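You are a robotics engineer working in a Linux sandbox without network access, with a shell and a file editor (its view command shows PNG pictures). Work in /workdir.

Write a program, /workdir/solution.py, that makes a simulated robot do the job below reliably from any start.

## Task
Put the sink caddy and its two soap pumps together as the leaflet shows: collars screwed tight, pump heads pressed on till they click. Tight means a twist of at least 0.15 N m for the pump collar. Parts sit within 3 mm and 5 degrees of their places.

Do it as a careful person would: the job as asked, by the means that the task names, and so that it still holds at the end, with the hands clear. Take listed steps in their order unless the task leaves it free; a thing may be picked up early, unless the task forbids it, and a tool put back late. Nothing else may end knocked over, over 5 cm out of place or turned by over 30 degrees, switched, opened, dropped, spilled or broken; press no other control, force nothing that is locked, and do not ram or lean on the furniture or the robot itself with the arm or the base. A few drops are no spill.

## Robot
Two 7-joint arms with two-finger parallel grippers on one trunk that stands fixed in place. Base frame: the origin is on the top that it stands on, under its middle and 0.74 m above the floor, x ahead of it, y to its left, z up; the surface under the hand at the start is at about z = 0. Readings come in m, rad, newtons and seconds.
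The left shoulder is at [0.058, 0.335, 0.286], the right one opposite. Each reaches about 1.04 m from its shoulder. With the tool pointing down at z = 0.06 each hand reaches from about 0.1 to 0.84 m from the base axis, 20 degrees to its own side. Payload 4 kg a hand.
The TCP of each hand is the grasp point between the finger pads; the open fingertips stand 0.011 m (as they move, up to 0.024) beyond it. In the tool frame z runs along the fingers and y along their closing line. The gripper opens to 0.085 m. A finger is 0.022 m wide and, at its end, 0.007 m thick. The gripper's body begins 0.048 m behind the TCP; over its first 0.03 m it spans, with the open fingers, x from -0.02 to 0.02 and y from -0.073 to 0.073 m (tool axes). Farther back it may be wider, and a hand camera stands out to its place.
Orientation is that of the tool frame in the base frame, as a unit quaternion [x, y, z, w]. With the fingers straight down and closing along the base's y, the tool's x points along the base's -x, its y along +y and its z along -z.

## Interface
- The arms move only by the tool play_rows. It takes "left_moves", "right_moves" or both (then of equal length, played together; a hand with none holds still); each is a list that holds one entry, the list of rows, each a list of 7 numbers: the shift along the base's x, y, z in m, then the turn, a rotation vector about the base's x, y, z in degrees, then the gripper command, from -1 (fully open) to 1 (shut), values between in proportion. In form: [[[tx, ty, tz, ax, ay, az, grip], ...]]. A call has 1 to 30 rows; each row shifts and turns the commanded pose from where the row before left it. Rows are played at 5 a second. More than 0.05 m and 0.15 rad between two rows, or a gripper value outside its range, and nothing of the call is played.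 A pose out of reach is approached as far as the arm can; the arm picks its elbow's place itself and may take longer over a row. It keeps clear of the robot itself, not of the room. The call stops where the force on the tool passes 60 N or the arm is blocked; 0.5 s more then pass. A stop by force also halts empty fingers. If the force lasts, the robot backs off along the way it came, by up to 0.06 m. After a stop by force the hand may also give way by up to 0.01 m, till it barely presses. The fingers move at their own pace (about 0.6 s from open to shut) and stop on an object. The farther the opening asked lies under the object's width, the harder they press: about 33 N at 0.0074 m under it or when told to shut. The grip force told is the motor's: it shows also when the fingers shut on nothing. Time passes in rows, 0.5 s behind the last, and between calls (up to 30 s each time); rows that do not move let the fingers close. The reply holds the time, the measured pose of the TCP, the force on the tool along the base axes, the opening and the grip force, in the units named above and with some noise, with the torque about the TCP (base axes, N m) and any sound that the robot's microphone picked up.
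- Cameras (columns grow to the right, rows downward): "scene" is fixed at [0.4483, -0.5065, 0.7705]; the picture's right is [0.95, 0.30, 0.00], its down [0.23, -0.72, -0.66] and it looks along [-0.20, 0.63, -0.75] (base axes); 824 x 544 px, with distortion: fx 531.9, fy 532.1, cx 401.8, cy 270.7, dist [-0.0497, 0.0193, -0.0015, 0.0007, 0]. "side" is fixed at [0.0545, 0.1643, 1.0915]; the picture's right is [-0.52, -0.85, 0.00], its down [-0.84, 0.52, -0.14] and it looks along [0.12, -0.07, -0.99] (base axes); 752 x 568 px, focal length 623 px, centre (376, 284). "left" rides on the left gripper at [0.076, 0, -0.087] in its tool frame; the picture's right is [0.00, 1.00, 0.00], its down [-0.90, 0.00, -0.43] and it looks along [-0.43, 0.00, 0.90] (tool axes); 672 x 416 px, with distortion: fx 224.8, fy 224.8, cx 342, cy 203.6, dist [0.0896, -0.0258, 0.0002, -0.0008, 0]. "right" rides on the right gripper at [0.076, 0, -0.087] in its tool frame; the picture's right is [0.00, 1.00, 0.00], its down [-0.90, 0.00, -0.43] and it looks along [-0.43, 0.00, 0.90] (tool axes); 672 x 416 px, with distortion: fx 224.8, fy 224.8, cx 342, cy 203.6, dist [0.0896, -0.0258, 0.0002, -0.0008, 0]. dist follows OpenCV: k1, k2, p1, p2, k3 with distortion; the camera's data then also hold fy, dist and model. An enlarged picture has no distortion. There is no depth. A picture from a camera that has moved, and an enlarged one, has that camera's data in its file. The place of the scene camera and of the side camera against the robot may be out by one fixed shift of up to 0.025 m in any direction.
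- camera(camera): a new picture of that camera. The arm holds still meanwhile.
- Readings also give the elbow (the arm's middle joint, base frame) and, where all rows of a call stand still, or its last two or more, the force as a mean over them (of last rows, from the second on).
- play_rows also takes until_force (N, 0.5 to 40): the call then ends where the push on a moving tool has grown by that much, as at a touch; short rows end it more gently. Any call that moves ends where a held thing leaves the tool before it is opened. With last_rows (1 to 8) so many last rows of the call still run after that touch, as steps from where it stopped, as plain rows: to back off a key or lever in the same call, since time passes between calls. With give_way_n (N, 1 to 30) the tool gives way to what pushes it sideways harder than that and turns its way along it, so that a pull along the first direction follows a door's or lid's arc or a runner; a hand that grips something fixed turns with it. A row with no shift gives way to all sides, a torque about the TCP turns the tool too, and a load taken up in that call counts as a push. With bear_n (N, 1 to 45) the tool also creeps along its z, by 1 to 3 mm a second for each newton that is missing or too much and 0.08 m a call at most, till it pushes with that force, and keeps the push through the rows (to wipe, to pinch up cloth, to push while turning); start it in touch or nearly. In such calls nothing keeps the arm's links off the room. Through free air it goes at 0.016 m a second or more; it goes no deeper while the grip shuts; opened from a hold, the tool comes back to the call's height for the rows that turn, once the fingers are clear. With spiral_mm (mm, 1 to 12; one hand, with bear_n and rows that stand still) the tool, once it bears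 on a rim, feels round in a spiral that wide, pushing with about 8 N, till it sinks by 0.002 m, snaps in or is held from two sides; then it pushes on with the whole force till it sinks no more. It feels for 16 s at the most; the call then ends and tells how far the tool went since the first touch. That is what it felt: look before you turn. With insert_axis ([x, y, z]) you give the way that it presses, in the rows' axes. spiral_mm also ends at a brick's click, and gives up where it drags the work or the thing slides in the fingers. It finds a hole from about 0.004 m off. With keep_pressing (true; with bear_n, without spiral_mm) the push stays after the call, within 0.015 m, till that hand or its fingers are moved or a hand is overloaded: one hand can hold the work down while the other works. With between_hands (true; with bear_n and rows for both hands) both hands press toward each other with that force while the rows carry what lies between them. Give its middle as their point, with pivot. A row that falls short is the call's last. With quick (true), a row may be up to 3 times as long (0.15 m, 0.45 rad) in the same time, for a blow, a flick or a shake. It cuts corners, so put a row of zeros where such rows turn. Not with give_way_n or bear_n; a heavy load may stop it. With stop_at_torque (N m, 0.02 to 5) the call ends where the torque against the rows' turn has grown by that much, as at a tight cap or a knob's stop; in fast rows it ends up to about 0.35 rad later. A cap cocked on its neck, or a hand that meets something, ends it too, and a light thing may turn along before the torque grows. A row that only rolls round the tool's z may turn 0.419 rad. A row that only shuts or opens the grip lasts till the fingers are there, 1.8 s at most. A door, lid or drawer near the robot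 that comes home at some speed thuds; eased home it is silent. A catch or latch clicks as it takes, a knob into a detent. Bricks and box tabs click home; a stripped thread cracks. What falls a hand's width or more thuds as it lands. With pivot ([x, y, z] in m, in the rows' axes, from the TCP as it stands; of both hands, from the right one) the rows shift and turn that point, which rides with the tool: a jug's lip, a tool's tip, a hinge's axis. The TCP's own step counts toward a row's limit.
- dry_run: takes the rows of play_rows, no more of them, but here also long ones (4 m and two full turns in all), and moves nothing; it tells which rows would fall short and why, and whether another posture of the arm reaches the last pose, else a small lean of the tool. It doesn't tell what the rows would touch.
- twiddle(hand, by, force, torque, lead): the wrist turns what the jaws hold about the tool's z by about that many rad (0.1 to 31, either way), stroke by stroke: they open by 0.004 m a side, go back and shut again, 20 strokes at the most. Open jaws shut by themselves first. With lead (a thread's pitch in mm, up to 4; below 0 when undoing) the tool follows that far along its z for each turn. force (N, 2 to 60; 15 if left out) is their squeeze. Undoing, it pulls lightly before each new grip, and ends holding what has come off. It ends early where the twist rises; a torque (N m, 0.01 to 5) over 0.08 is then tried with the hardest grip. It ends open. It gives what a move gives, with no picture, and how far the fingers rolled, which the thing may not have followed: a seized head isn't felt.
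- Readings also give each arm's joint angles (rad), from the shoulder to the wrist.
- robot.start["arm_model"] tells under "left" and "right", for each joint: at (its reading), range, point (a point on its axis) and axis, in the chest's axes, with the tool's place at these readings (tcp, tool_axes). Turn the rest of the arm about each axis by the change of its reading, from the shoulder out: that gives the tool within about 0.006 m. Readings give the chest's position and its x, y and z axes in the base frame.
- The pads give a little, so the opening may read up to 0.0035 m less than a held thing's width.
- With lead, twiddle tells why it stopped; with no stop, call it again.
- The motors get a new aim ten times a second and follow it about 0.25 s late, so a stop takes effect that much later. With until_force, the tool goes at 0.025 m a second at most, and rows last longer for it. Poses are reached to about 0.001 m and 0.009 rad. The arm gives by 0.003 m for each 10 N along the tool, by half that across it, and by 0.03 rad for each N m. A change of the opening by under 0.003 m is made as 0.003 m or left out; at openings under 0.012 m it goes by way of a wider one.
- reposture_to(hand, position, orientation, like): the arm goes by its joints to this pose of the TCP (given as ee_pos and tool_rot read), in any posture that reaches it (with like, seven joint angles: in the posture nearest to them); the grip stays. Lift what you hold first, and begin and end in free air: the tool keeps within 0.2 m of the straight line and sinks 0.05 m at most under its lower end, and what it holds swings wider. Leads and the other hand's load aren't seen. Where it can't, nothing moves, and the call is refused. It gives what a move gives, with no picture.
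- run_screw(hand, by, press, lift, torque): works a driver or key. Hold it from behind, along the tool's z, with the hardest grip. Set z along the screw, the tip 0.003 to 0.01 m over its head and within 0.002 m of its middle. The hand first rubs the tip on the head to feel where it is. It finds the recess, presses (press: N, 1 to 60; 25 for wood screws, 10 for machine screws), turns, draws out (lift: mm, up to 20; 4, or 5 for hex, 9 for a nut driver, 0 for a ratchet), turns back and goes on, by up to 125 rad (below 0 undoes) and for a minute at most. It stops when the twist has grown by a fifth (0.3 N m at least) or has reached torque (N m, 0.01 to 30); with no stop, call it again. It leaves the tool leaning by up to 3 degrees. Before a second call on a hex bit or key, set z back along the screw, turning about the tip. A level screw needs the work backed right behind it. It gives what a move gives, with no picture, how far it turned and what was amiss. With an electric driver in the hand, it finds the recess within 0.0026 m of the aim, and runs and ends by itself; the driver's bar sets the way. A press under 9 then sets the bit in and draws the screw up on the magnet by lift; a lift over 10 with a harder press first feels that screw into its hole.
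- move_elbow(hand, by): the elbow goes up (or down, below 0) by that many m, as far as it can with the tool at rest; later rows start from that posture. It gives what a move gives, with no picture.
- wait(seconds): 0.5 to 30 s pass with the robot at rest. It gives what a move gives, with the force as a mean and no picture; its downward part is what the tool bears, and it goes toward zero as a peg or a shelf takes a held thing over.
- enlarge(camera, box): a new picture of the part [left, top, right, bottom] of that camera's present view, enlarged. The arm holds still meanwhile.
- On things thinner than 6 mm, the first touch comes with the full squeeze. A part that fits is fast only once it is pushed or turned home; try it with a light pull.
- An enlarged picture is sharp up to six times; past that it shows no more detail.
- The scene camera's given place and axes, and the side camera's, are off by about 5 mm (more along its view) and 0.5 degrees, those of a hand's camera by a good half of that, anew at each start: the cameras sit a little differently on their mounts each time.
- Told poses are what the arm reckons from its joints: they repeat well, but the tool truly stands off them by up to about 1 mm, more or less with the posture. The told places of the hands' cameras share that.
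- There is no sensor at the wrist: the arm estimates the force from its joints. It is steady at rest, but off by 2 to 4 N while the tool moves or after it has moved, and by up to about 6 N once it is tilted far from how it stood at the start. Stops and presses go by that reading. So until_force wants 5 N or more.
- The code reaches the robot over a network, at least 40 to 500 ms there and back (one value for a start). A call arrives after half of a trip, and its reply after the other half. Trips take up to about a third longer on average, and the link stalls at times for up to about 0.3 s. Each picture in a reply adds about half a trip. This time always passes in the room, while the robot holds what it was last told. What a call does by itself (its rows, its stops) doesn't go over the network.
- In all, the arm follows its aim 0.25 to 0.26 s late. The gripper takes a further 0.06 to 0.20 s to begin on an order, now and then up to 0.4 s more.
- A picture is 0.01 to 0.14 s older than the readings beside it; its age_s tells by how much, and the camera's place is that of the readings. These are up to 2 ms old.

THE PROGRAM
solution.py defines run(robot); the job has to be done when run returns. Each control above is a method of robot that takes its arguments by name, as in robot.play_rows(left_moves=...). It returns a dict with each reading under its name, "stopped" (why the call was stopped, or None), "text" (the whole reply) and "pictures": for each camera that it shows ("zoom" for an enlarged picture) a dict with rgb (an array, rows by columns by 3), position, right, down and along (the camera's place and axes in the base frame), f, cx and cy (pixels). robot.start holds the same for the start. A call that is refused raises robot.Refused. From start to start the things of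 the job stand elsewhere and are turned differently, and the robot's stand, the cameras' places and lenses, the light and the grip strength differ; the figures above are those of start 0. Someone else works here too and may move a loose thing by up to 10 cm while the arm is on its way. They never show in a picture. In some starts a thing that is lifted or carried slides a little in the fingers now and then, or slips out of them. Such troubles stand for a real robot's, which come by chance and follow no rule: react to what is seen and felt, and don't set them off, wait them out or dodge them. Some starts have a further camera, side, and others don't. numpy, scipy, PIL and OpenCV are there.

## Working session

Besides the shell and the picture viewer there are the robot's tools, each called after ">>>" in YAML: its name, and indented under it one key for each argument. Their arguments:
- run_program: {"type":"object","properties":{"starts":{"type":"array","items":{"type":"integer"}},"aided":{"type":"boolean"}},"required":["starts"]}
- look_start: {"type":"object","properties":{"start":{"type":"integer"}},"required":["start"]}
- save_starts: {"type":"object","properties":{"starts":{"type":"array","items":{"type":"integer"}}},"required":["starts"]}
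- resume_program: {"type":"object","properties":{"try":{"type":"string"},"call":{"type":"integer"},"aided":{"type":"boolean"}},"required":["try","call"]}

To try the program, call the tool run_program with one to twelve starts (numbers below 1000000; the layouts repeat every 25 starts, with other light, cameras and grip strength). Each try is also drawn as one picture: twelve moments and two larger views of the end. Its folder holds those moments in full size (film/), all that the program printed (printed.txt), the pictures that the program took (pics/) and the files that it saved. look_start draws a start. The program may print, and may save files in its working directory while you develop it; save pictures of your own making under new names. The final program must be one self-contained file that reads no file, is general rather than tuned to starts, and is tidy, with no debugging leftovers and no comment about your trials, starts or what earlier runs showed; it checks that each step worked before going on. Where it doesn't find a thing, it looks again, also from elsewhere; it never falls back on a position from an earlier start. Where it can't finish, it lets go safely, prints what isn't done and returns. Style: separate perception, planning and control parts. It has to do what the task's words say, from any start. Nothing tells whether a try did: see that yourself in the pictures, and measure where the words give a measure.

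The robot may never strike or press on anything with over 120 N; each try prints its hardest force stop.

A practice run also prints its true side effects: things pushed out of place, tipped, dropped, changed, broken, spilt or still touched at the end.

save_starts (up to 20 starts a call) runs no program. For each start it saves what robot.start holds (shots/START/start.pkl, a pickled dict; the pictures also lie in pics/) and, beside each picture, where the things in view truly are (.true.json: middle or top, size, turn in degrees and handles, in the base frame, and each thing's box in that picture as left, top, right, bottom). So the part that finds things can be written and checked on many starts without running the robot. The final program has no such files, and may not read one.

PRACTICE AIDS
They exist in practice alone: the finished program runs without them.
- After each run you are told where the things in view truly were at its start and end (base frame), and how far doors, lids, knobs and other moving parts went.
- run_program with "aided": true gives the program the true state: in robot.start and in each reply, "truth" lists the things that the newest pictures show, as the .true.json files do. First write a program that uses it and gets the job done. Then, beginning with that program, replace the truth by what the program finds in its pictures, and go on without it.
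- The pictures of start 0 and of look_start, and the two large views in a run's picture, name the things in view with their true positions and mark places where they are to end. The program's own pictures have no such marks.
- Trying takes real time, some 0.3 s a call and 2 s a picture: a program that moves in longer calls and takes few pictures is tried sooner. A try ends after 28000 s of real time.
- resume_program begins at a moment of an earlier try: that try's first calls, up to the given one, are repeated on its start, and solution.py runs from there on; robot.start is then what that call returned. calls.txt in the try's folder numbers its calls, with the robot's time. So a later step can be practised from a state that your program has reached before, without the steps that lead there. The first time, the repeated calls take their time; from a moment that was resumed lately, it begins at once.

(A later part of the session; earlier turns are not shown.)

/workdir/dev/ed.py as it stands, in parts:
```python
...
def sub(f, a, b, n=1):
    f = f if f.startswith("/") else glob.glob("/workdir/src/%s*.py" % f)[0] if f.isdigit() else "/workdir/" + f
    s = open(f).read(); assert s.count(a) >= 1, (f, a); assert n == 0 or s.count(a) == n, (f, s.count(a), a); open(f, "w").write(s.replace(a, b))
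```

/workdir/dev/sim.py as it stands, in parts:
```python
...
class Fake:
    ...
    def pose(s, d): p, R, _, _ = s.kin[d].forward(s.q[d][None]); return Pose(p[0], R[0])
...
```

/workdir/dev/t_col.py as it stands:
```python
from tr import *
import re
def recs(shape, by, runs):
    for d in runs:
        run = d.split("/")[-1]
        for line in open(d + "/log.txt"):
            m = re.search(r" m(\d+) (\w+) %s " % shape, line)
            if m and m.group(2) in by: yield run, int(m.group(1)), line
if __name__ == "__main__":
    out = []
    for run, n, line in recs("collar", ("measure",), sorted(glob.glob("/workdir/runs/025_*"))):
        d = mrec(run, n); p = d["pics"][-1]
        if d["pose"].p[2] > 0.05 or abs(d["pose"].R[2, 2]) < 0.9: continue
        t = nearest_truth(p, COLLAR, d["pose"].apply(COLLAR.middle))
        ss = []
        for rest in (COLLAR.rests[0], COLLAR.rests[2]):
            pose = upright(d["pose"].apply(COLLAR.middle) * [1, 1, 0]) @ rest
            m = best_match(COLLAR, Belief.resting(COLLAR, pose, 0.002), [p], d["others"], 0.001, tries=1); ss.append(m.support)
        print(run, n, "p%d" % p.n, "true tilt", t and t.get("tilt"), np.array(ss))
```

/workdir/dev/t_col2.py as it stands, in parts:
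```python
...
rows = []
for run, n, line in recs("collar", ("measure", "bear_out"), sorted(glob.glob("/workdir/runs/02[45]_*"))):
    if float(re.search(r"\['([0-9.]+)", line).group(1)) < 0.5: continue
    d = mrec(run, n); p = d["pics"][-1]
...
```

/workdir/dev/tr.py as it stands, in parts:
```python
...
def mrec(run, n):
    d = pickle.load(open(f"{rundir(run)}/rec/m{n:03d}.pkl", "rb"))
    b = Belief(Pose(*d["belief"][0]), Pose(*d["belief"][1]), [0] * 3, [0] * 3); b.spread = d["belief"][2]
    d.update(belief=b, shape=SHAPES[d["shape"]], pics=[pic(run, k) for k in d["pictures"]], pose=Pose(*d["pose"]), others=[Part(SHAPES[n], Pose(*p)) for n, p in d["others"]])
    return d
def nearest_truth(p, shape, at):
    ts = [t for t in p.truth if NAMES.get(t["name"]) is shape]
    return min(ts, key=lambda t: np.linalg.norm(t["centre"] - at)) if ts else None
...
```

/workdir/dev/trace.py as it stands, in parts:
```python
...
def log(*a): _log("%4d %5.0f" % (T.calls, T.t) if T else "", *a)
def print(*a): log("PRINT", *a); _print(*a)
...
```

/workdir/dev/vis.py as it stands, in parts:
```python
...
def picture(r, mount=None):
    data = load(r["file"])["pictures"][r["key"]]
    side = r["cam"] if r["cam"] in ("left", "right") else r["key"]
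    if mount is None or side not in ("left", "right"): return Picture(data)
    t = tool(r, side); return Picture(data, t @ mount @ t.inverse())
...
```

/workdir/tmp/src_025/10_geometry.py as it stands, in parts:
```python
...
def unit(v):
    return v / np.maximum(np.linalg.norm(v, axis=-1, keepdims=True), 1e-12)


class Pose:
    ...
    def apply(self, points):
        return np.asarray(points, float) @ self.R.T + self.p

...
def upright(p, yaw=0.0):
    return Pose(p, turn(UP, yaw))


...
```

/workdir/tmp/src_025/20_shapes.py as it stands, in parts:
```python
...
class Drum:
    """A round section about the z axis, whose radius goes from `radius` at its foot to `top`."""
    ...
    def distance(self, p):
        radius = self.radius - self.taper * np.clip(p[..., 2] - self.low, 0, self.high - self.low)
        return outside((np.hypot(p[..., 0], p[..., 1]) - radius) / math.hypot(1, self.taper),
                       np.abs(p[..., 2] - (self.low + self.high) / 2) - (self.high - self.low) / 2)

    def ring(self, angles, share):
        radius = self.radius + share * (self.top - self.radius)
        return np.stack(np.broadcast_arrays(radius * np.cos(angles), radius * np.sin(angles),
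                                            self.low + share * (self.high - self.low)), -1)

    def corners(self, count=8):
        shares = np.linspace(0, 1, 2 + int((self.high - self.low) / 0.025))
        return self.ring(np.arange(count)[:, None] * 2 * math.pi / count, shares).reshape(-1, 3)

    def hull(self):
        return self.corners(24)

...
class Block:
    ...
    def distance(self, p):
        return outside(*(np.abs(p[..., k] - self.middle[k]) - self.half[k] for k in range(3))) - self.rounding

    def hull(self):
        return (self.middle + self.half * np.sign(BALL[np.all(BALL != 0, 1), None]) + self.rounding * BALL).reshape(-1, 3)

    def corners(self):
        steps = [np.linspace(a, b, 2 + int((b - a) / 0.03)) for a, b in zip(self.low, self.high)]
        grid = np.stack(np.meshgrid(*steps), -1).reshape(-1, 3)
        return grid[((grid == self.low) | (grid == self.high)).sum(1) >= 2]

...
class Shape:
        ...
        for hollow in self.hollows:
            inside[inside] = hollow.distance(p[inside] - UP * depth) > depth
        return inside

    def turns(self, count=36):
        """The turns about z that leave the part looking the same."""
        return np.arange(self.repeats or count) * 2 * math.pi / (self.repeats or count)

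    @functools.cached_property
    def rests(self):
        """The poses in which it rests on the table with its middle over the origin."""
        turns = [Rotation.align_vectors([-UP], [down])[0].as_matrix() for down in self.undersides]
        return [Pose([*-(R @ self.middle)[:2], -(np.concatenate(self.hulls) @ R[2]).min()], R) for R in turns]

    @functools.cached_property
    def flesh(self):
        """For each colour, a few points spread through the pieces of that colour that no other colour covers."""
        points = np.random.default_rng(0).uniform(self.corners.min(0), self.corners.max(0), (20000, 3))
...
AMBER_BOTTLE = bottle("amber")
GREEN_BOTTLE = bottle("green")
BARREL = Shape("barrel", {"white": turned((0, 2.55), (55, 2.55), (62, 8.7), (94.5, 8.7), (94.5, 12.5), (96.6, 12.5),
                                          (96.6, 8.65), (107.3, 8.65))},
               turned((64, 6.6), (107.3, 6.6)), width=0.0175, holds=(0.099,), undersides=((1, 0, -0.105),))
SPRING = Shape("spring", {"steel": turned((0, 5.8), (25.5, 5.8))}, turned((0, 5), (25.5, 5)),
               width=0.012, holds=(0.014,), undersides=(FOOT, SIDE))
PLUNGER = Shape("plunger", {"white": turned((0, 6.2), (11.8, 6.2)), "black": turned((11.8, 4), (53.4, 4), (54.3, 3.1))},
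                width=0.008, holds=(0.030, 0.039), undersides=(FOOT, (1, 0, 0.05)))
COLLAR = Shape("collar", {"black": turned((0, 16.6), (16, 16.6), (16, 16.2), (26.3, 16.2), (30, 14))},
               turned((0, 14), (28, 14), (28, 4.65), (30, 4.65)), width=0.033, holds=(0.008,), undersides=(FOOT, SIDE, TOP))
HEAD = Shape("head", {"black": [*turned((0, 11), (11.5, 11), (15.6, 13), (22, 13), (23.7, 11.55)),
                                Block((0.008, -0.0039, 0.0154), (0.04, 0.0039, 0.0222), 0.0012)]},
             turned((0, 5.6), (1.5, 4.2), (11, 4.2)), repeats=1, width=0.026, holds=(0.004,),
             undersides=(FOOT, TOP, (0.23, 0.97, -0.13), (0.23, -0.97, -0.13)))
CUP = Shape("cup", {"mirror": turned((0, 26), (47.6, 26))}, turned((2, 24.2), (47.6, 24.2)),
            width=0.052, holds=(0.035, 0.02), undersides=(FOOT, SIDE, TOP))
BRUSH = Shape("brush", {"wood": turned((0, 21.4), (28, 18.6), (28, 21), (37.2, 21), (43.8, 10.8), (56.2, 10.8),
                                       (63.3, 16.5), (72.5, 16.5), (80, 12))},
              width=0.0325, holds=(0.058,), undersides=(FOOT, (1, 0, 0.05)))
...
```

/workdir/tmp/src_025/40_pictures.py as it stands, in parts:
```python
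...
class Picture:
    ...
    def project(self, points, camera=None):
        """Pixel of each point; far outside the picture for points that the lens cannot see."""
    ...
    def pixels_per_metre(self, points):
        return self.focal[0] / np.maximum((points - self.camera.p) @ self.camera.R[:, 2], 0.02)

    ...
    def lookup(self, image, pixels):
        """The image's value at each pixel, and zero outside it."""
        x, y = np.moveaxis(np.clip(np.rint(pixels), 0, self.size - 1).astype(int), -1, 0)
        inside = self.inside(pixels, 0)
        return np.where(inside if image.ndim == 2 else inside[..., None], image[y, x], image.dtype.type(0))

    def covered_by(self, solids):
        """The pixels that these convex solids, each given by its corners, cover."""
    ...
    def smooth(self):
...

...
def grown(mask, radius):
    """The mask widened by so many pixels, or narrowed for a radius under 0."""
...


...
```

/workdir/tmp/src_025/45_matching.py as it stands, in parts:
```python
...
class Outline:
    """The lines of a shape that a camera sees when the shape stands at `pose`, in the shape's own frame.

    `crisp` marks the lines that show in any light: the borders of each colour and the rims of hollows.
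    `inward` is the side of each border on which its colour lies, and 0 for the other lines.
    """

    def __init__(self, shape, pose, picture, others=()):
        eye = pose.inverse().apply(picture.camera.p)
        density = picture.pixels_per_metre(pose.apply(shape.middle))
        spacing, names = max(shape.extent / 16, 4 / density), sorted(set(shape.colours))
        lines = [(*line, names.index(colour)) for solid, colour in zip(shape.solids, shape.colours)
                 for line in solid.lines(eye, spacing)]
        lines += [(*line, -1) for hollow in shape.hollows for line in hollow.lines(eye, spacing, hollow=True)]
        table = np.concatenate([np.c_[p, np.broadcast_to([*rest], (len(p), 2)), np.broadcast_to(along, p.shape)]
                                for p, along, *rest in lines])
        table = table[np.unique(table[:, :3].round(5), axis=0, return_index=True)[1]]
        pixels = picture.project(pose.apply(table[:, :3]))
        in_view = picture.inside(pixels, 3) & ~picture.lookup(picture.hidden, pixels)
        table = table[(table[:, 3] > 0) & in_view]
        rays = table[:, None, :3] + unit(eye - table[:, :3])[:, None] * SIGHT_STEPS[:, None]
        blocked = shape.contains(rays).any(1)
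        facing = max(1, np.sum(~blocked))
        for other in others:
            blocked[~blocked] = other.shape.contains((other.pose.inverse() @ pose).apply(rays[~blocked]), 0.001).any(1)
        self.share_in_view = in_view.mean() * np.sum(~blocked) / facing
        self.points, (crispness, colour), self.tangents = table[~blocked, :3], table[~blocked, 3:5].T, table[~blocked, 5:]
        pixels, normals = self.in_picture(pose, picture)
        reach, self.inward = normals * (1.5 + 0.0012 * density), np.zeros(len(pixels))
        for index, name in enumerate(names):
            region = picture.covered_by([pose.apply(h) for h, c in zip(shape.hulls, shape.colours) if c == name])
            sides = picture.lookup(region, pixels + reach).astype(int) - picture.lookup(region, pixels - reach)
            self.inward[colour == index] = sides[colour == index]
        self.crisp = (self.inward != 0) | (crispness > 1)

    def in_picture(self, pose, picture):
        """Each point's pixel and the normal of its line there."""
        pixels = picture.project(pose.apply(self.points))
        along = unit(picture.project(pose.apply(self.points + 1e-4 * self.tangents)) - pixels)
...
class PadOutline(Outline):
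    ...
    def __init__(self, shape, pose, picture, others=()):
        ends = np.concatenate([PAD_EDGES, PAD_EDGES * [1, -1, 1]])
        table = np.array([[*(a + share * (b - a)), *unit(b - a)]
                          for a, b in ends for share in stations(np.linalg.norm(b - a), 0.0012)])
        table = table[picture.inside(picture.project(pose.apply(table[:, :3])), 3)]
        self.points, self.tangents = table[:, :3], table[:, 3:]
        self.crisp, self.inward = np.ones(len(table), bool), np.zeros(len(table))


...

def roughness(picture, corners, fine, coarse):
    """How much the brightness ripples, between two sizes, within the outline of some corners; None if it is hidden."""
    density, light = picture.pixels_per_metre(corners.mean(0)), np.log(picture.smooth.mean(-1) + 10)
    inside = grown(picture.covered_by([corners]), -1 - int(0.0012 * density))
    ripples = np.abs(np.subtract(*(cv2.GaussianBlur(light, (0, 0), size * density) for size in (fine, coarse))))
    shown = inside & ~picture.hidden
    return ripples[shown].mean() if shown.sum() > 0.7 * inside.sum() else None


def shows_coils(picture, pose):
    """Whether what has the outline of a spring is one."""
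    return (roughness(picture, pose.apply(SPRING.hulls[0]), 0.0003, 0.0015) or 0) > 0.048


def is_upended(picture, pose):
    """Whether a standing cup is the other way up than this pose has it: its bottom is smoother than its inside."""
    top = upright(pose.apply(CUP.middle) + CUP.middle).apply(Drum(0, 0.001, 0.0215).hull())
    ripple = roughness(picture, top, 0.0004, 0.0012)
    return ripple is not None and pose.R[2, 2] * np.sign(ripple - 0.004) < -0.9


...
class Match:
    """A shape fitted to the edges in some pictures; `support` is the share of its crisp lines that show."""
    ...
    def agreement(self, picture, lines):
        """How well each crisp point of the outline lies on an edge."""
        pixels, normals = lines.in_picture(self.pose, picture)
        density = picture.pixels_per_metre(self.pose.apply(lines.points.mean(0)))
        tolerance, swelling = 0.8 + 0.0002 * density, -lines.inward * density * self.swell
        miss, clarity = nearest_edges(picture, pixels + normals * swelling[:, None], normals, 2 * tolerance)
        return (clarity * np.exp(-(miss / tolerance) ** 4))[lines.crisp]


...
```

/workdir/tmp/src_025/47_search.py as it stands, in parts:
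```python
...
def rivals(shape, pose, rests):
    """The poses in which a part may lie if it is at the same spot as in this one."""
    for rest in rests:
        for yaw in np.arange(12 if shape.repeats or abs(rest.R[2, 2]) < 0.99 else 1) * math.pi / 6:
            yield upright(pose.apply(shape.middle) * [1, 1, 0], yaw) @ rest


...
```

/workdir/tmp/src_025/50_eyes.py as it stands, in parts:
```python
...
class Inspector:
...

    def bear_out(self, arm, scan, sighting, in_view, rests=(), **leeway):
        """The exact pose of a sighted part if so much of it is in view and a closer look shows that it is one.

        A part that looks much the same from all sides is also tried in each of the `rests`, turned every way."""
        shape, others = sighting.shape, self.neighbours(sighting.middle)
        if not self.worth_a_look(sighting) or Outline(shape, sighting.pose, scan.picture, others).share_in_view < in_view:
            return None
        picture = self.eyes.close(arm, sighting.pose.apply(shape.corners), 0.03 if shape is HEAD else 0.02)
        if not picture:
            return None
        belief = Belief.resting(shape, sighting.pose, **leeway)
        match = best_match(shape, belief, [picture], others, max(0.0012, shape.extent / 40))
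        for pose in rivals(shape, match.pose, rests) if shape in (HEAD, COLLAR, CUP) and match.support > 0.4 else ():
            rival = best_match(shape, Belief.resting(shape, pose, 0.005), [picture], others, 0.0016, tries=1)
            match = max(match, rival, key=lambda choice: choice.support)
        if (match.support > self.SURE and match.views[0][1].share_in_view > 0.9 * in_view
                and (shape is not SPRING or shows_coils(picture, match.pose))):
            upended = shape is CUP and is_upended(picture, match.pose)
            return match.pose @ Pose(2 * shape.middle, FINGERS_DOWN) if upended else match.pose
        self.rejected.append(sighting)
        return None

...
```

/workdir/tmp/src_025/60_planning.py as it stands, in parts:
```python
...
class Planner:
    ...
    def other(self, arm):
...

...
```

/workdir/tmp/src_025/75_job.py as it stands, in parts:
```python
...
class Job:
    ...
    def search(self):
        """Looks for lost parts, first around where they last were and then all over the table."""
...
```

```bash
cd /workdir; cat dev/ed.py; cat > dev/t_f1.py <<'EOF'
from t_col import *
def sil(p, shape, pose): return p.covered_by([pose.apply(h) for h in shape.hulls])
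def rough(picture, corners, fine, coarse, f):
    density, light = picture.pixels_per_metre(corners.mean(0)), np.log(picture.smooth.mean(-1) + 10)
    inside = grown(picture.covered_by([corners]), -1 - int(0.0012 * density))
    ripples = np.abs(np.subtract(*(cv2.GaussianBlur(light, (0, 0), size * density) for size in (fine, coarse))))
    shown = inside & ~picture.hidden
    return f(ripples[shown]) if shown.sum() > 0.7 * inside.sum() else 0
runs = sorted(glob.glob("/workdir/runs/02[45]_*")); T, F = [], []
for run, n, line in recs("spring", ("bear_out",), runs):
    if float(re.search(r"\['([0-9.]+)", line).group(1)) < 0.45: continue
    d = mrec(run, n); p = d["pics"][-1]; mid = d["pose"].apply(SPRING.middle); t = nearest_truth(p, SPRING, mid)
    ok = t is not None and np.linalg.norm(t["centre"] - mid) < 0.005
    c = d["pose"].apply(SPRING.hulls[0]); me = sil(p, SPRING, d["pose"])
    iou = max([0] + [(me & s).sum() / (me | s).sum() for s in (sil(p, o.shape, o.pose) for o in d["others"])])
    row = (d["support"], rough(p, c, .0003, .0015, np.mean), rough(p, c, .0003, .0015, np.median), iou, d["pose"].R[2, 2], t and np.linalg.norm(t["centre"] - mid) or 9)
    (T if ok else F).append((row, run, n))
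np.set_printoptions(precision=3)
print(len(T), np.percentile([r[0] for r in T], [0, 2, 10, 50, 100], axis=0))
for r in sorted(T, key=lambda r: r[0][2])[:6] + sorted(T, key=lambda r: -r[0][3])[:3]: print("T", np.array(r[0]), r[1:])
for r in sorted(F, key=lambda r: -r[0][2])[:14]: print("F", np.array(r[0]), r[1:])
EOF
cd dev; python3 t_f1.py
```

```text
import glob
def sub(f, a, b, n=1):
    f = f if f.startswith("/") else glob.glob("/workdir/src/%s*.py" % f)[0] if f.isdigit() else "/workdir/" + f
    s = open(f).read(); assert s.count(a) >= 1, (f, a); assert n == 0 or s.count(a) == n, (f, s.count(a), a); open(f, "w").write(s.replace(a, b))
57 [[ 0.458  0.061  0.045  0.    -0.008  0.   ]
 [ 0.475  0.063  0.048  0.    -0.007  0.   ]
 [ 0.533  0.069  0.055  0.     1.     0.   ]
 [ 0.666  0.103  0.077  0.     1.     0.001]
 [ 0.752  0.205  0.166  0.98   1.     0.004]]
T [0.734 0.066 0.045 0.    1.    0.001] ('025_start60', 62)
T [0.732 0.063 0.047 0.    1.    0.001] ('024_start35', 34)
T [0.651 0.061 0.05  0.    1.    0.001] ('025_start55', 17)
T [0.72  0.076 0.051 0.    1.    0.001] ('024_start26', 23)
T [0.531 0.063 0.053 0.    1.    0.003] ('024_start36', 47)
T [0.637 0.064 0.055 0.    1.    0.   ] ('025_start57', 84)
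T [0.677 0.109 0.082 0.98  1.    0.   ] ('024_start31', 19)
T [0.603 0.151 0.135 0.636 1.    0.003] ('025_start61', 63)
T [0.682 0.078 0.063 0.    1.    0.001] ('024_start0', 34)
F [ 0.646  0.145  0.114  0.638 -0.015  0.013] ('025_start54', 191)
F [ 0.547  0.112  0.091  0.    -0.058  0.375] ('025_start57', 128)
F [ 0.452  0.134  0.077  0.    -0.004  0.561] ('024_start31', 83)
F [0.472 0.092 0.077 0.    0.004 0.011] ('024_start31', 95)
F [ 0.506  0.095  0.063  0.    -0.009  0.128] ('025_start52', 95)
F [0.497 0.117 0.05  0.    1.    0.457] ('024_start26', 49)
F [0.459 0.079 0.048 0.201 0.007 0.161] ('024_start31', 84)
F [0.485 0.096 0.045 0.    1.    0.446] ('024_start26', 50)
F [ 0.466  0.067  0.044  0.247 -0.013  0.382] ('025_start60', 126)
F [ 0.607  0.052  0.03   0.    -0.036  0.302] ('025_start61', 125)
F [0.556 0.047 0.028 0.    0.026 0.304] ('025_start51', 119)
F [ 0.585  0.054  0.026  0.    -0.03   0.316] ('025_start51', 120)
F [0.665 0.061 0.024 0.131 0.001 0.38 ] ('025_start57', 117)
F [ 0.474  0.02   0.015  0.06  -0.002  0.489] ('025_start57', 121)
```

```bash
cd /workdir/dev; cat v.py; python3 v.py 57:m128 52:m95 31:m19 31:m95; grep -n "m019\|m018\|m017" ../runs/024_start31/log.txt | head; grep -n -A3 "m128" ../runs/025_start57/log.txt | head
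```

```text
"""python3 v.py RUN:m12 RUN:p5 ... -> tmp/m1.png"""
from tr import *
ims, labels = [], []
for a in sys.argv[1:]:
    run, k = a.split(":"); run = run if "_" in run else sorted(glob.glob(f"/workdir/runs/*_start{run}"))[-1].split("/")[-1]
    n = int(k[1:])
    if k[0] == "m":
        d = mrec(run, n); p = d["pics"][-1]; ims.append(drawn(p, d["shape"], d["pose"], d["others"])); labels.append("%s %s %.2f p%d" % (a, d["shape"].name, d["support"], p.n))
    else: ims.append(bgr(pic(run, n))); labels.append(a)
mont(ims, 3 if len(ims) > 4 else 2, "/workdir/tmp/m1.png", 0.75 if len(ims) > 4 else 1, labels)
18:   47    8   19     0    m017 bear_out spring sup ['0.29'] change 2.2 3.1 0.0 0.0 -0.1 0.0 err 58.7 239.7 0.0 yaw 0.0 tilt 0.1/0
19:   49    8   20     0    m018 bear_out spring sup ['0.32'] change 2.3 1.5 0.0 0.0 0.1 -0.0 err 46.7 474.2 0.0 yaw 0.0 tilt 0.1/0
20:   51    8   21     0    m019 bear_out spring sup ['0.68'] change -4.4 -12.7 0.6 0.0 -0.0 0.0 err 0.1 -0.1 0.6 yaw 0.0 tilt 0.0/0
204:  564   50  300   371    m128 bear_out spring sup ['0.55'] change 5.7 -2.8 0.1 0.0 3.4 -3.2 err 317.9 -198.1 -6.9 yaw 0.0 tilt 93.4/0
205-  565   50  300   371 carved 20 (array([1., 0., 0.]), np.float64(0.6900000000000002))
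206-  565   50  300   371 STEP spring for the amber bottle
207-  568   51  301   374 dock get spring right [ 0.1573 -0.0968  0.0002] tilt -15 cost 1.0
```

View /workdir/tmp/m1.png

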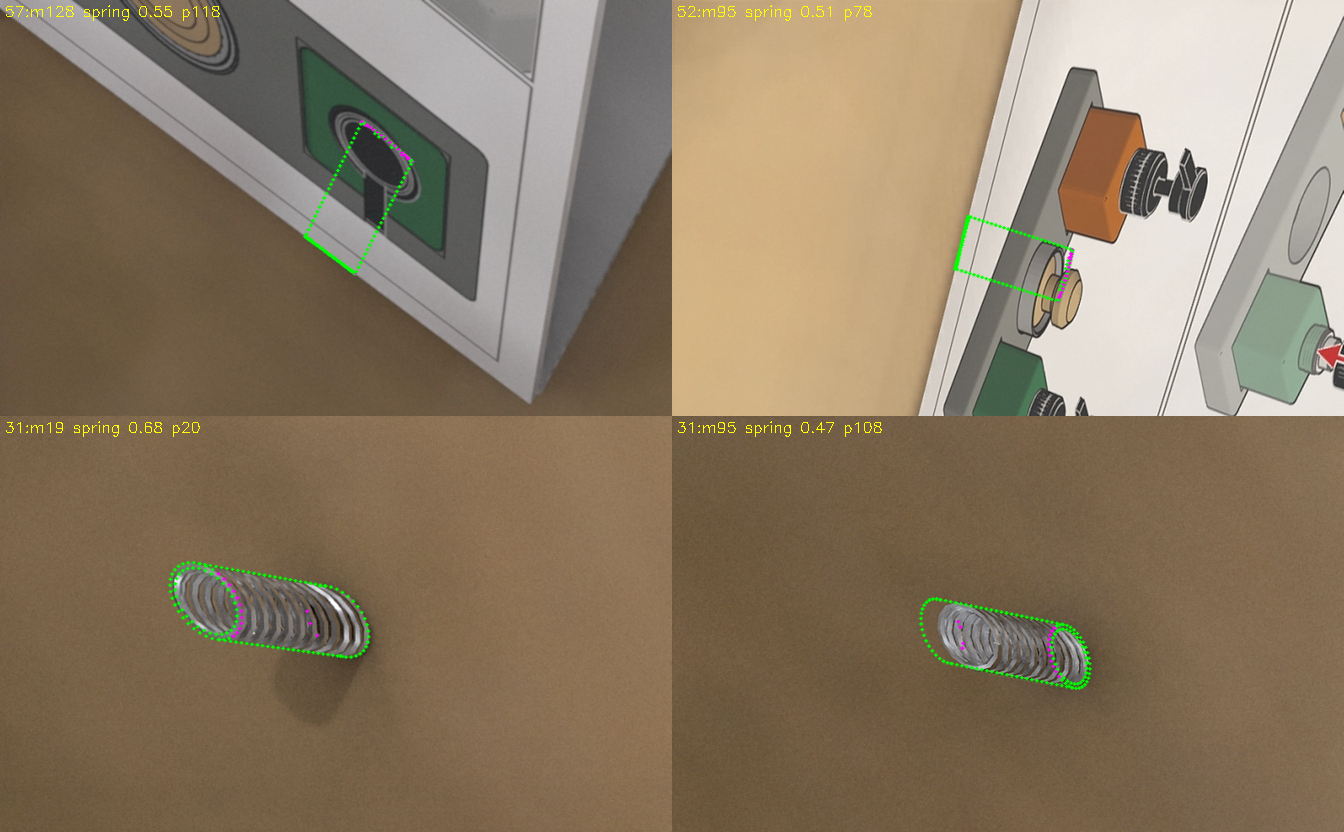

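```bash
cd /workdir; sed -n 150,230p src/40_pictures.py; cat src/65_views.py dev/rw.py
```

```text
        self.views, self.excused = [], []
        self.table = self.bare = self.hull = np.zeros(self.ground.shape[:2], bool)
        self.wall = (heading(0), 0.7)
        self.heights = self.field = None

    def add(self, scan, exact=True):
        """Takes in which pixels of a wide picture show the bare table."""
        picture, bare = scan.picture, scan.table
        if exact:
            self.views.append((picture, bare))
        pixels = picture.project(self.ground)
        self.votes += [picture.lookup(bare, pixels), picture.lookup(~bare & ~picture.hidden, pixels)]
        self.outline_table()

    def outline_table(self):
        """The table is the straight strip that best fits the largest patch of its colour; the wall is on its far side."""
        seen = grown(grown(self.votes[0] > 0.5 * self.votes[1], -2), 2)
        labels, count = ndimage.label(grown(seen, 3))
        if not count:
            return
        seen &= labels == 1 + np.argmax(np.bincount(labels.ravel())[1:])
        near = grown(seen, 8) & (self.votes.sum(0) > 0)
        strips = []
        for angle in np.radians(np.arange(-80, 80, 0.5)):
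            rows = np.rint(self.ground[near] @ heading(angle) / self.CELL).astype(int)
            sums = np.r_[0, np.cumsum(np.bincount(rows - rows.min(), np.where(seen[near], 1, -0.4)))]
            last = np.argmax(sums - np.minimum.accumulate(sums))
            first = np.argmin(sums[:last + 1])
            strips.append((sums[last] - sums[first], angle, (first + rows.min() - 1) * self.CELL))
        _, angle, rear = max(strips)
        across, along = self.ground @ heading(angle), self.ground @ heading(angle + math.pi / 2)
        self.bare = seen & (across > rear)
        self.wall = (heading(angle), across[self.bare].max())
        self.table = (across > rear) & (across <= self.wall[1]) & (np.clip(along, along[self.bare].min(), along[self.bare].max()) == along)
        outline = cv2.convexHull(np.argwhere(self.bare)[:, ::-1].astype(np.int32))
        self.hull = cv2.fillConvexPoly(np.zeros(seen.shape, np.uint8), outline, 1).astype(bool)

    def at(self, cells, points):
        """The value of a map under each point."""
        index = np.rint((points[..., :2] - self.ORIGIN[:2]) / self.CELL).astype(int)
        index = np.clip(index, 0, np.array(cells.shape[:2]) - 1)
        return cells[index[..., 0], index[..., 1]]

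    def off_table(self, points):
        """How far each point is from standing over the table."""
        return self.at(ndimage.distance_transform_edt(~self.hull, self.CELL), points)

    def carve(self, parts):
        """Whatever hides the table in every view, and has never been taken for a part, is an obstacle."""
        self.excused += [(part.pose.apply(solid.corners())[:, None] + 0.004 * BALL).reshape(-1, 3)
                         for part in parts for solid in part.shape.solids]
        inland = grown(self.hull, -3) | self.table & (self.ground @ self.wall[0] > self.wall[1] - 0.3)
        columns, surely_bare = self.ground[inland], self.hull & (self.votes[0] > self.votes[1])
        standing = np.ones(len(columns), bool)
        heights = np.zeros(len(columns))
        masks = [(picture, bare, ~grown(bare | picture.hidden | picture.covered_by(self.excused), 3))
                 for picture, bare in self.views]
        for level in self.LEVELS:
            points = columns[standing] + UP * level
            clear, foreign = np.zeros((2, len(points)), bool)
            for picture, bare, strange in masks:
                pixels, eye = picture.project(points), picture.camera.p
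                behind = eye + (points - eye) * eye[2] / max(eye[2] - level, 0.001)
                clear |= picture.lookup(bare, pixels) & self.at(surely_bare, behind)
                foreign |= picture.lookup(strange, pixels)
            standing[standing] = ~clear & (foreign | (level > 0.04))
            heights[standing] = level + 0.01
        self.heights = np.zeros(self.table.shape)
        self.heights[inland] = heights
        shaded = np.min([part.distance(self.ground + UP * 0.01) for part in parts], 0) < 0.03
        self.heights[shaded & (ndimage.maximum_filter(self.heights, 9) < 0.13)] = 0
        solid = self.heights[..., None] > np.arange(0.005, 0.4, self.CELL)
        self.field = ndimage.distance_transform_edt(~solid, self.CELL).astype(np.float32) - self.CELL / 2

    def distance(self, points):
        """Distance to the wall or a mapped obstacle; until the map is made, anything low may be one."""
        to_wall = self.wall[1] - points @ self.wall[0]
        if self.field is None:
            return np.minimum(to_wall, points[..., 2] - self.LEVELS[-1])
        index = np.moveaxis((points - self.ORIGIN) / self.CELL - [0, 0, 0.5], -1, 0)
        return np.minimum(to_wall, ndimage.map_coordinates(self.field, index, order=1, mode="nearest"))


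# ======================================================================================
# Planning: where to look
# ======================================================================================

class Survey:
    """Chooses where to look next, so that the table within reach gets seen from several sides."""

    HEIGHT = 0.34

    def __init__(self, world, planner, eyes):
        self.world, self.planner = world, planner
        ground = world.room.ground[::3, ::3].reshape(-1, 3)
        reach = np.min([np.linalg.norm((ground - s)[:, :2], axis=1) for s in world.shoulders], 0)
        self.spots = ground[(reach < 0.8) & (world.robot_distance(ground + UP * 0.02) > 0.01)]
        self.looks, self.used = np.zeros(len(self.spots)), set()
        self.options = []
        for arm in planner.arms:
            lens, camera = eyes.lenses[arm], eyes.mounts[arm]
            for bearing in np.radians(np.arange(-140, 141, 20)):
                for reach, side in itertools.product((0.19, 0.38, 0.47, 0.56), (-1.8, -0.9, 0, 0.9, 1.8)):
                    p = arm.kinematics.shoulder * [1, 1, 0] + heading(bearing) * reach + UP * self.HEIGHT
                    pose = Pose(p, tool_axes(bearing + side))
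                    self.options.append((arm, pose, self.shown(lens, eyes.where(arm, self.spots, pose), pose @ camera)))

    def shown(self, lens, pixels, camera):
        """Which spots a picture shows above the fingers, steeply enough and past the robot's own body."""
        toward = camera.p - self.spots
        shown = lens.inside(pixels, 12) & (pixels[:, 1] < lens.size[1] * 0.56) & (unit(toward)[:, 2] > 0.66)
        rays = self.spots[shown, None] + toward[shown, None] * np.linspace(0.08, 0.8, 8)[:, None]
        shown[shown] = self.world.robot_distance(rays).min(1) > 0.01
        return shown

    def begin_anew(self):
        self.looks[:] = 0
        self.used.clear()

    def note(self, picture):
        pixels = picture.project(self.spots)
        self.looks += self.shown(picture, pixels, picture.camera) & ~picture.lookup(picture.hidden, pixels)

    def distance_from(self, parts):
        return spatial.distance.cdist(self.spots[:, :2], [part.middle[:2] for part in parts]).min(1)

    def best_views(self, interest, wanted, least=5.0):
        """Views, best first, that add at least so much, for an interest in each spot and a number of looks wanted."""
        room = self.world.room
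        near_table = room.at(grown(room.table, 3), self.spots)
        unknown = room.at(room.votes.sum(0) == 0, self.spots) & (self.spots @ room.wall[0] < room.wall[1])
        worth = interest * (near_table * (self.looks < wanted) * 0.4 ** self.looks + 0.1 * unknown * ~near_table)
        off_table = room.off_table(np.array([pose.p for _, pose, _ in self.options]))
        rated = []
        for index, (arm, pose, shown) in enumerate(self.options):
            gain = worth[shown].sum()
            if index not in self.used and gain > least and off_table[index] < (0.02 if pose.p @ room.wall[0] > 0.1 else 0.15):
                effort = 0.3 * np.linalg.norm(pose.p - arm.pose.p) + 0.02 * np.abs(pose.R - arm.pose.R).sum()
                rated.append((gain * (1 - effort), index))
        for _, index in sorted(rated, reverse=True):
            arm, pose, _ = self.options[index]
            if self.planner.strain(arm, [pose], WIDEST_OPENING, arm.load, other_arm=True)[0] < 0.5:
                self.used.add(index)
                yield arm, pose
"""rebuild a recorded world for the planner"""
from sim import *
from tr import SHAPES, rundir
def rebuild(run, call):
    k = int(run.split("start")[1]) % 25; robot = Fake(k); job = robot.job = Job(robot)
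    d = pickle.load(open(f"{rundir(run)}/rec/room{call}.pkl", "rb")); job.world.room.__dict__.update(d["room"])
    for name, pose in d["parts"]:
        part = next(p for p in job.world.parts if p.shape.name == name and not p.known); part.pose, part.known = Pose(*pose), True
    stand, = job.world.of_shape(STAND)
    for part in job.world.parts:
        if part.carrier and stand.distance(part.middle) > 0.02: part.carrier = None
    for arm in job.arms: job.planner.parking(arm)
    return job
if __name__ == "__main__":
    job = rebuild("025_start51", 408); pl = job.planner
    for p in job.world.parts: print(p.shape.name, p.known, p.pose.p)
    g, = job.world.of_shape(GREEN_BOTTLE)
    collar = Part(COLLAR, g.pose.raised(0.101))
    for arm in job.arms:
        d, a = pl.stroke(arm, collar, 0.05); print(arm.side, d.cost, a)
        bearing = math.atan2(*(collar.pose.p - arm.kinematics.shoulder)[1::-1])
        tools = [upright(collar.pose.p) @ grasp(COLLAR, 0.004, 0.0, bearing - k * math.radians(10)) for k in range(-15, 16)]
        for h in (0, 0.04, 0.08):
            print(h, "".join("x" if not np.isfinite(c) else "." for c in pl.strain(arm, [t.raised(h) for t in tools], 0.05, ignore=(collar,))),
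                  "".join("x" if r < 0.04 else "." for r in arm.kinematics.inverse(np.array([t.raised(h).p for t in tools]), np.array([t.R for t in tools]))[1]))
    print(pl.aside)
```

```bash
cd /workdir; cat > dev/t_f2.py <<'EOF'
from t_col import *
runs = sorted(glob.glob("/workdir/runs/025_*")); out = []
for shape in (SPRING, COLLAR, HEAD, CUP, BRUSH, BARREL, PLUNGER, AMBER_BOTTLE, GREEN_BOTTLE):
    T, F = [], []
    for run, n, line in recs(shape.name, ("bear_out",), runs):
        if float(re.search(r"\['([0-9.]+)", line).group(1)) < 0.42: continue
        d = mrec(run, n); p = d["pics"][-1]; pose = d["pose"]; mid = pose.apply(shape.middle); t = nearest_truth(p, shape, mid)
        ok = t is not None and np.linalg.norm(t["centre"] - mid) < (0.016 if shape is HEAD else 0.006) and abs(t.get("tilt", 0) - math.degrees(pose.lean)) < 20
        lines = Outline(shape, pose, p, d["others"]); m = Match.__new__(Match); m.pose, m.swell = pose, 0
        a = m.agreement(p, lines); pts = pose.apply(lines.points)
        w = np.linalg.norm(np.cross(lines.tangents @ pose.R.T, unit(pts - p.camera.p)), axis=1)[lines.crisp]
        px = p.project(pts)[lines.crisp]; dens = p.pixels_per_metre(mid); sp = max(shape.extent / 16, 4 / dens) * dens
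        w2 = 1 / np.exp(-(spatial.distance.cdist(px, px) / sp) ** 2).sum(1); w2 *= len(w2) / w2.sum()
        (T if ok else F).append(((d["support"], a.sum() / (len(a) + 3), (a * w).sum() / (w.sum() + 3), (a * w2).sum() / (len(a) + 3)), run[-2:], n, t is not None and np.linalg.norm(t["centre"] - mid) < 0.03))
    print(shape.name, len(T), "true pct", np.percentile([r[0] for r in T], [0, 10, 50], axis=0).tolist().__repr__()[:0], [np.percentile([r[0][k] for r in T], [0, 10, 50]) for k in (1, 2, 3)])
    for r in sorted([r for r in F if not r[3]], key=lambda r: -r[0][0])[:5]: print("   F", np.array(r[0]), r[1:3])
EOF
cd dev; python3 t_f2.py
```

```text
spring 31 true pct  [array([0.47, 0.5 , 0.64]), array([0.47, 0.5 , 0.64]), array([0.42, 0.53, 0.66])]
   F [0.69 0.68 0.59 0.6 ] ('55', 66)
   F [0.66 0.66 0.6  0.45] ('57', 117)
   F [0.64 0.64 0.6  0.62] ('51', 56)
   F [0.61 0.6  0.58 0.46] ('61', 125)
   F [0.59 0.58 0.5  0.32] ('51', 120)
collar 79 true pct  [array([0.47, 0.58, 0.69]), array([0.46, 0.59, 0.71]), array([0.46, 0.63, 0.77])]
   F [0.6  0.6  0.59 0.37] ('61', 172)
   F [0.6  0.6  0.59 0.37] ('61', 164)
   F [0.6  0.6  0.59 0.37] ('61', 165)
   F [0.59 0.59 0.57 0.33] ('61', 159)
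   F [0.45 0.46 0.45 0.31] ('61', 166)
head 406 true pct  [array([0.39, 0.45, 0.53]), array([0.4 , 0.45, 0.53]), array([0.34, 0.4 , 0.47])]
   F [0.46 0.46 0.43 0.32] ('60', 334)
   F [0.44 0.44 0.42 0.33] ('60', 241)
   F [0.43 0.43 0.4  0.27] ('60', 305)
   F [0.43 0.43 0.43 0.38] ('60', 242)
   F [0.43 0.44 0.44 0.38] ('60', 233)
cup 36 true pct  [array([0.55, 0.65, 0.74]), array([0.57, 0.69, 0.75]), array([0.57, 0.69, 0.74])]
   F [0.45 0.41 0.33 0.31] ('56', 228)
brush 19 true pct  [array([0.53, 0.55, 0.63]), array([0.51, 0.53, 0.61]), array([0.5 , 0.53, 0.6 ])]
barrel 11 true pct  [array([0.65, 0.65, 0.75]), array([0.68, 0.68, 0.74]), array([0.68, 0.7 , 0.79])]
   F [0.65 0.65 0.63 0.57] ('52', 71)
   F [0.51 0.5  0.48 0.44] ('57', 106)
plunger 11 true pct  [array([0.56, 0.6 , 0.75]), array([0.55, 0.55, 0.76]), array([0.58, 0.59, 0.8 ])]
   F [0.52 0.46 0.49 0.52] ('52', 335)
amber bottle 14 true pct  [array([0.6 , 0.62, 0.72]), array([0.59, 0.61, 0.7 ]), array([0.56, 0.62, 0.75])]
green bottle 14 true pct  [array([0.59, 0.61, 0.68]), array([0.54, 0.57, 0.66]), array([0.55, 0.57, 0.68])]
```

```bash
cd /workdir; cat > dev/t_f3.py <<'EOF'
from t_col import *
runs = sorted(glob.glob("/workdir/runs/025_*")); out = []
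def both(d, shape):
    p = d["pics"][-1]; pose = d["pose"]; lines = Outline(shape, pose, p, d["others"]); m = Match.__new__(Match); m.pose, m.swell = pose, 0
    if lines.crisp.sum() < 9: return None
    a = m.agreement(p, lines); px = p.project(pose.apply(lines.points))[lines.crisp]; dens = p.pixels_per_metre(pose.apply(shape.middle)); sp = max(shape.extent / 16, 4 / dens) * dens
    r = [a.sum() / (len(a) + 3)]
    for s in (sp, sp / 2):
        w2 = 1 / np.exp(-(spatial.distance.cdist(px, px) / s) ** 2).sum(1); w2 *= len(w2) / w2.sum(); r.append((a * w2).sum() / (len(a) + 3))
    return r
best = {}
for run, n, line in recs("head", ("bear_out",), runs):
    if float(re.search(r"\['([0-9.]+)", line).group(1)) < 0.45: continue
    d = mrec(run, n); p = d["pics"][-1]; mid = d["pose"].apply(HEAD.middle); t = nearest_truth(p, HEAD, mid)
    if t is not None and np.linalg.norm(t["centre"] - mid) < 0.02: best.setdefault((run[-2:], p.n), []).append(both(d, HEAD) + [abs(t.get("tilt", 0) - math.degrees(d["pose"].lean)), t.get("tilt", 0)])
for k, v in best.items():
    v = np.array(v); print(k, v[v[:, 0].argmax()], v[v[:, 1].argmax()][[1, 3]], v[v[:, 2].argmax()][[2, 3]])
for run, n in (("025_start57", 128), ("025_start52", 95), ("025_start61", 172), ("025_start57", 117), ("025_start61", 125)):
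    d = mrec(run, n); print(run, n, np.array(both(d, d["shape"])))
EOF
cd dev; python3 t_f3.py | tail -55
```

```text
('50', 10) [0.71 0.73 0.72 0.03 0.  ] [0.73 0.03] [0.72 0.03]
('50', 30) [0.76 0.8  0.79 0.05 0.  ] [0.8  0.05] [0.79 0.05]
('51', 11) [0.79 0.79 0.79 0.03 0.  ] [0.79 0.03] [0.79 0.03]
('51', 30) [0.7  0.72 0.72 0.05 0.  ] [0.72 0.05] [0.72 0.05]
('52', 12) [0.71 0.69 0.7  0.03 0.  ] [0.69 0.03] [0.7  0.03]
('52', 29) [0.79 0.79 0.8  0.03 0.  ] [0.79 0.03] [0.8  0.03]
('52', 165) [ 0.53  0.54  0.56  0.46 83.  ] [0.54 0.46] [0.56 0.46]
('53', 38) [0.77 0.78 0.78 0.04 0.  ] [0.78 0.04] [0.78 0.04]
('53', 55) [0.77 0.76 0.77 0.02 0.  ] [0.76 0.02] [0.77 0.02]
('53', 94) [  0.69   0.71   0.71   0.01 180.  ] [0.71 0.01] [0.71 0.01]
('53', 260) [ 0.5   0.53  0.54  0.02 83.  ] [0.54 0.03] [0.55 0.03]
('53', 270) [0.71 0.76 0.75 0.03 0.  ] [0.76 0.03] [0.75 0.03]
('54', 34) [0.7  0.74 0.73 0.03 0.  ] [0.74 0.03] [0.73 0.03]
('54', 67) [0.65 0.66 0.66 0.03 0.  ] [0.66 0.03] [0.66 0.03]
('55', 26) [0.63 0.65 0.64 0.06 0.  ] [0.65 0.06] [0.64 0.06]
('55', 39) [0.65 0.7  0.69 0.03 0.  ] [0.7  0.03] [0.69 0.03]
('55', 145) [  0.72   0.74   0.74   0.01 180.  ] [0.74 0.01] [0.74 0.01]
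('55', 148) [0.8  0.8  0.81 0.03 0.  ] [0.8  0.03] [0.81 0.03]
('56', 32) [0.78 0.8  0.79 0.03 0.  ] [0.8  0.02] [0.79 0.02]
('56', 33) [0.75 0.75 0.75 0.04 0.  ] [0.75 0.04] [0.75 0.04]
('56', 139) [ 0.52  0.53  0.55  0.52 82.  ] [0.53 0.52] [0.55 0.52]
('57', 28) [0.77 0.79 0.78 0.03 0.  ] [0.79 0.03] [0.78 0.03]
('57', 32) [0.68 0.71 0.7  0.04 0.  ] [0.71 0.04] [0.7  0.04]
('58', 11) [0.79 0.8  0.79 0.03 0.  ] [0.8  0.03] [0.79 0.03]
('58', 12) [0.66 0.66 0.67 0.04 0.  ] [0.66 0.04] [0.67 0.04]
('58', 133) [0.68 0.7  0.69 0.01 0.  ] [0.7  0.01] [0.69 0.01]
('58', 144) [0.77 0.77 0.77 0.01 0.  ] [0.77 0.01] [0.77 0.01]
('59', 14) [0.64 0.68 0.67 0.03 0.  ] [0.68 0.03] [0.67 0.03]
('59', 15) [0.74 0.79 0.77 0.04 0.  ] [0.79 0.04] [0.77 0.04]
('59', 184) [ 0.63  0.7   0.68  0.99 83.  ] [0.7  0.99] [0.68 0.99]
('60', 32) [0.71 0.71 0.72 0.03 0.  ] [0.71 0.03] [0.72 0.03]
('60', 34) [0.71 0.69 0.69 0.02 0.  ] [0.69 0.02] [0.69 0.02]
('61', 35) [0.74 0.75 0.74 0.02 0.  ] [0.75 0.02] [0.74 0.02]
('61', 36) [0.72 0.72 0.72 0.06 0.  ] [0.72 0.06] [0.72 0.06]
('61', 175) [  0.84   0.88   0.88   0.02 180.  ] [0.88 0.02] [0.88 0.02]
025_start57 128 [0.55 0.3  0.32]
025_start52 95 [0.51 0.26 0.26]
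025_start61 172 [0.6  0.37 0.37]
025_start57 117 [0.66 0.45 0.48]
025_start61 125 [0.6  0.46 0.46]
```

```bash
cd /workdir; cat > tmp/e1.py <<'EOF'
import sys; sys.path.insert(0, "/workdir/dev")
from ed import sub
sub("45", '''    `inward` is the side of each border on which its colour lies, and 0 for the other lines.
''', '''    `inward` is the side of each border on which its colour lies, and 0 for the other lines.
    `weights` make crisp points count less where they crowd together in the picture.
''')
sub("45", '''        self.crisp = (self.inward != 0) | (crispness > 1)
''', '''        self.crisp = (self.inward != 0) | (crispness > 1)
        apart = spatial.distance.cdist(pixels[self.crisp], pixels[self.crisp]) / (spacing * density)
        weights = 1 / np.exp(-apart ** 2).sum(1)
        self.weights = weights * len(weights) / max(weights.sum(), 1)
''')
sub("45", '''        self.crisp, self.inward = np.ones(len(table), bool), np.zeros(len(table))
''', '''        self.crisp, self.inward, self.weights = np.ones(len(table), bool), np.zeros(len(table)), 1.0
''')
sub("45", "        return (clarity * np.exp(-(miss / tolerance) ** 4))[lines.crisp]", "        return (clarity * np.exp(-(miss / tolerance) ** 4))[lines.crisp] * lines.weights")
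sub("45", '''    return ripples[shown].mean() if shown.sum() > 0.7 * inside.sum() else None
''', '''    return ripples[shown] if shown.sum() > 0.7 * inside.sum() else None
''')
sub("45", '''def roughness(picture, corners, fine, coarse):
    """How much the brightness ripples, between two sizes, within the outline of some corners; None if it is hidden."""''', '''def ripples_within(picture, corners, fine, coarse):
    """How the brightness ripples, between two sizes, within the outline of some corners; None if that is hidden."""''')
sub("45", '''    return (roughness(picture, pose.apply(SPRING.hulls[0]), 0.0003, 0.0015) or 0) > 0.048


def is_upended(picture, pose):
    """Whether a standing cup is the other way up than this pose has it: its bottom is smoother than its inside."""
    top = upright(pose.apply(CUP.middle) + CUP.middle).apply(Drum(0, 0.001, 0.0215).hull())
    ripple = roughness(picture, top, 0.0004, 0.0012)
    return ripple is not None and pose.R[2, 2] * np.sign(ripple - 0.004) < -0.9
''', '''    ripples = ripples_within(picture, pose.apply(SPRING.hulls[0]), 0.0003, 0.0015)
    return ripples is not None and np.median(ripples) > 0.036


def cup_is_upright(picture, top):
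    """A cup's inside is less smooth than its bottom."""
    ripples = ripples_within(picture, top + Drum(0, 0.001, 0.0215).hull(), 0.0004, 0.0012)
    return None if ripples is None else ripples.mean() > 0.004


def collar_is_upright(picture, top):
    """A collar's top is a flat ring that is brighter than both the hole and the rim."""
    levels = []
    for radii in ((1, 2, 3), (7.5, 9, 10.5), (14.8, 15.5)):
        pixels = picture.project(top + np.concatenate([Drum(0, 1, r / 1000).ring(COLLAR.turns(), 0) for r in radii]))
        pixels = pixels[picture.lookup(~picture.hidden, pixels)]
        if len(pixels) < 30:
            return None
        levels.append(np.median(np.log(picture.lookup(picture.smooth.mean(-1), pixels) + 4)))
    return np.dot(levels, [-1, 1.5, -0.5]) > 0.25


def is_upended(picture, shape, pose):
    """Whether a standing part that has the same outline both ways up is the other way up than this pose has it."""
    test = {CUP: cup_is_upright, COLLAR: collar_is_upright}.get(shape)
    verdict = test(picture, pose.apply(shape.middle) + shape.middle) if test and abs(pose.R[2, 2]) > 0.9 else None
    return verdict is not None and verdict != (pose.R[2, 2] > 0)
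''')
sub("40", '''    @functools.cached_property
    def smooth(self):''', '''    def silhouette(self, shape, pose):
        return self.covered_by([pose.apply(hull) for hull in shape.hulls])

    @functools.cached_property
    def smooth(self):''')
sub("47", '''    """The poses in which a part may lie if it is at the same spot as in this one."""
    for rest in rests:
        for yaw in np.arange(12 if shape.repeats or abs(rest.R[2, 2]) < 0.99 else 1) * math.pi / 6:
            yield upright(pose.apply(shape.middle) * [1, 1, 0], yaw) @ rest
''', '''    """The other poses in which a part may lie if it seems to lie like this: a squat one in any of its rests,
    turned any way, and a long one end for end."""
    spot = pose.apply(shape.middle) * [1, 1, 0]
    if shape in (HEAD, COLLAR, CUP):
        for rest in rests:
            for yaw in np.arange(12 if shape.repeats or abs(rest.R[2, 2]) < 0.99 else 1) * math.pi / 6:
                yield upright(spot, yaw) @ rest
    elif abs(pose.R[2, 2]) < 0.5 and shape is not SPRING:
        for along in (-0.018, 0.0, 0.018):
            yield upright(spot + along * pose.R[:, 2] * [1, 1, 0], math.pi) @ upright(-spot) @ pose


def is_double(picture, shape, pose, others):
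    """Whether a part at this pose would only be one of the others, seen a second time."""
    own = picture.silhouette(shape, pose)
    return any(np.sum(own & theirs) > 0.45 * np.sum(own | theirs)
               for theirs in (picture.silhouette(other.shape, other.pose) for other in others))
''')
EOF
python3 tmp/e1.py; grep -n "is_upended\|roughness" src/*.py dev/*.py | grep -v "^dev/t_"
```

```text
src/45_matching.py:153:def is_upended(picture, shape, pose):
src/50_eyes.py:136:            upended = shape is CUP and is_upended(picture, match.pose)
src/50_eyes.py:177:        if match.supports.get(pictures[-1], 0) < least or part.shape is CUP and is_upended(pictures[-1], match.pose):
```

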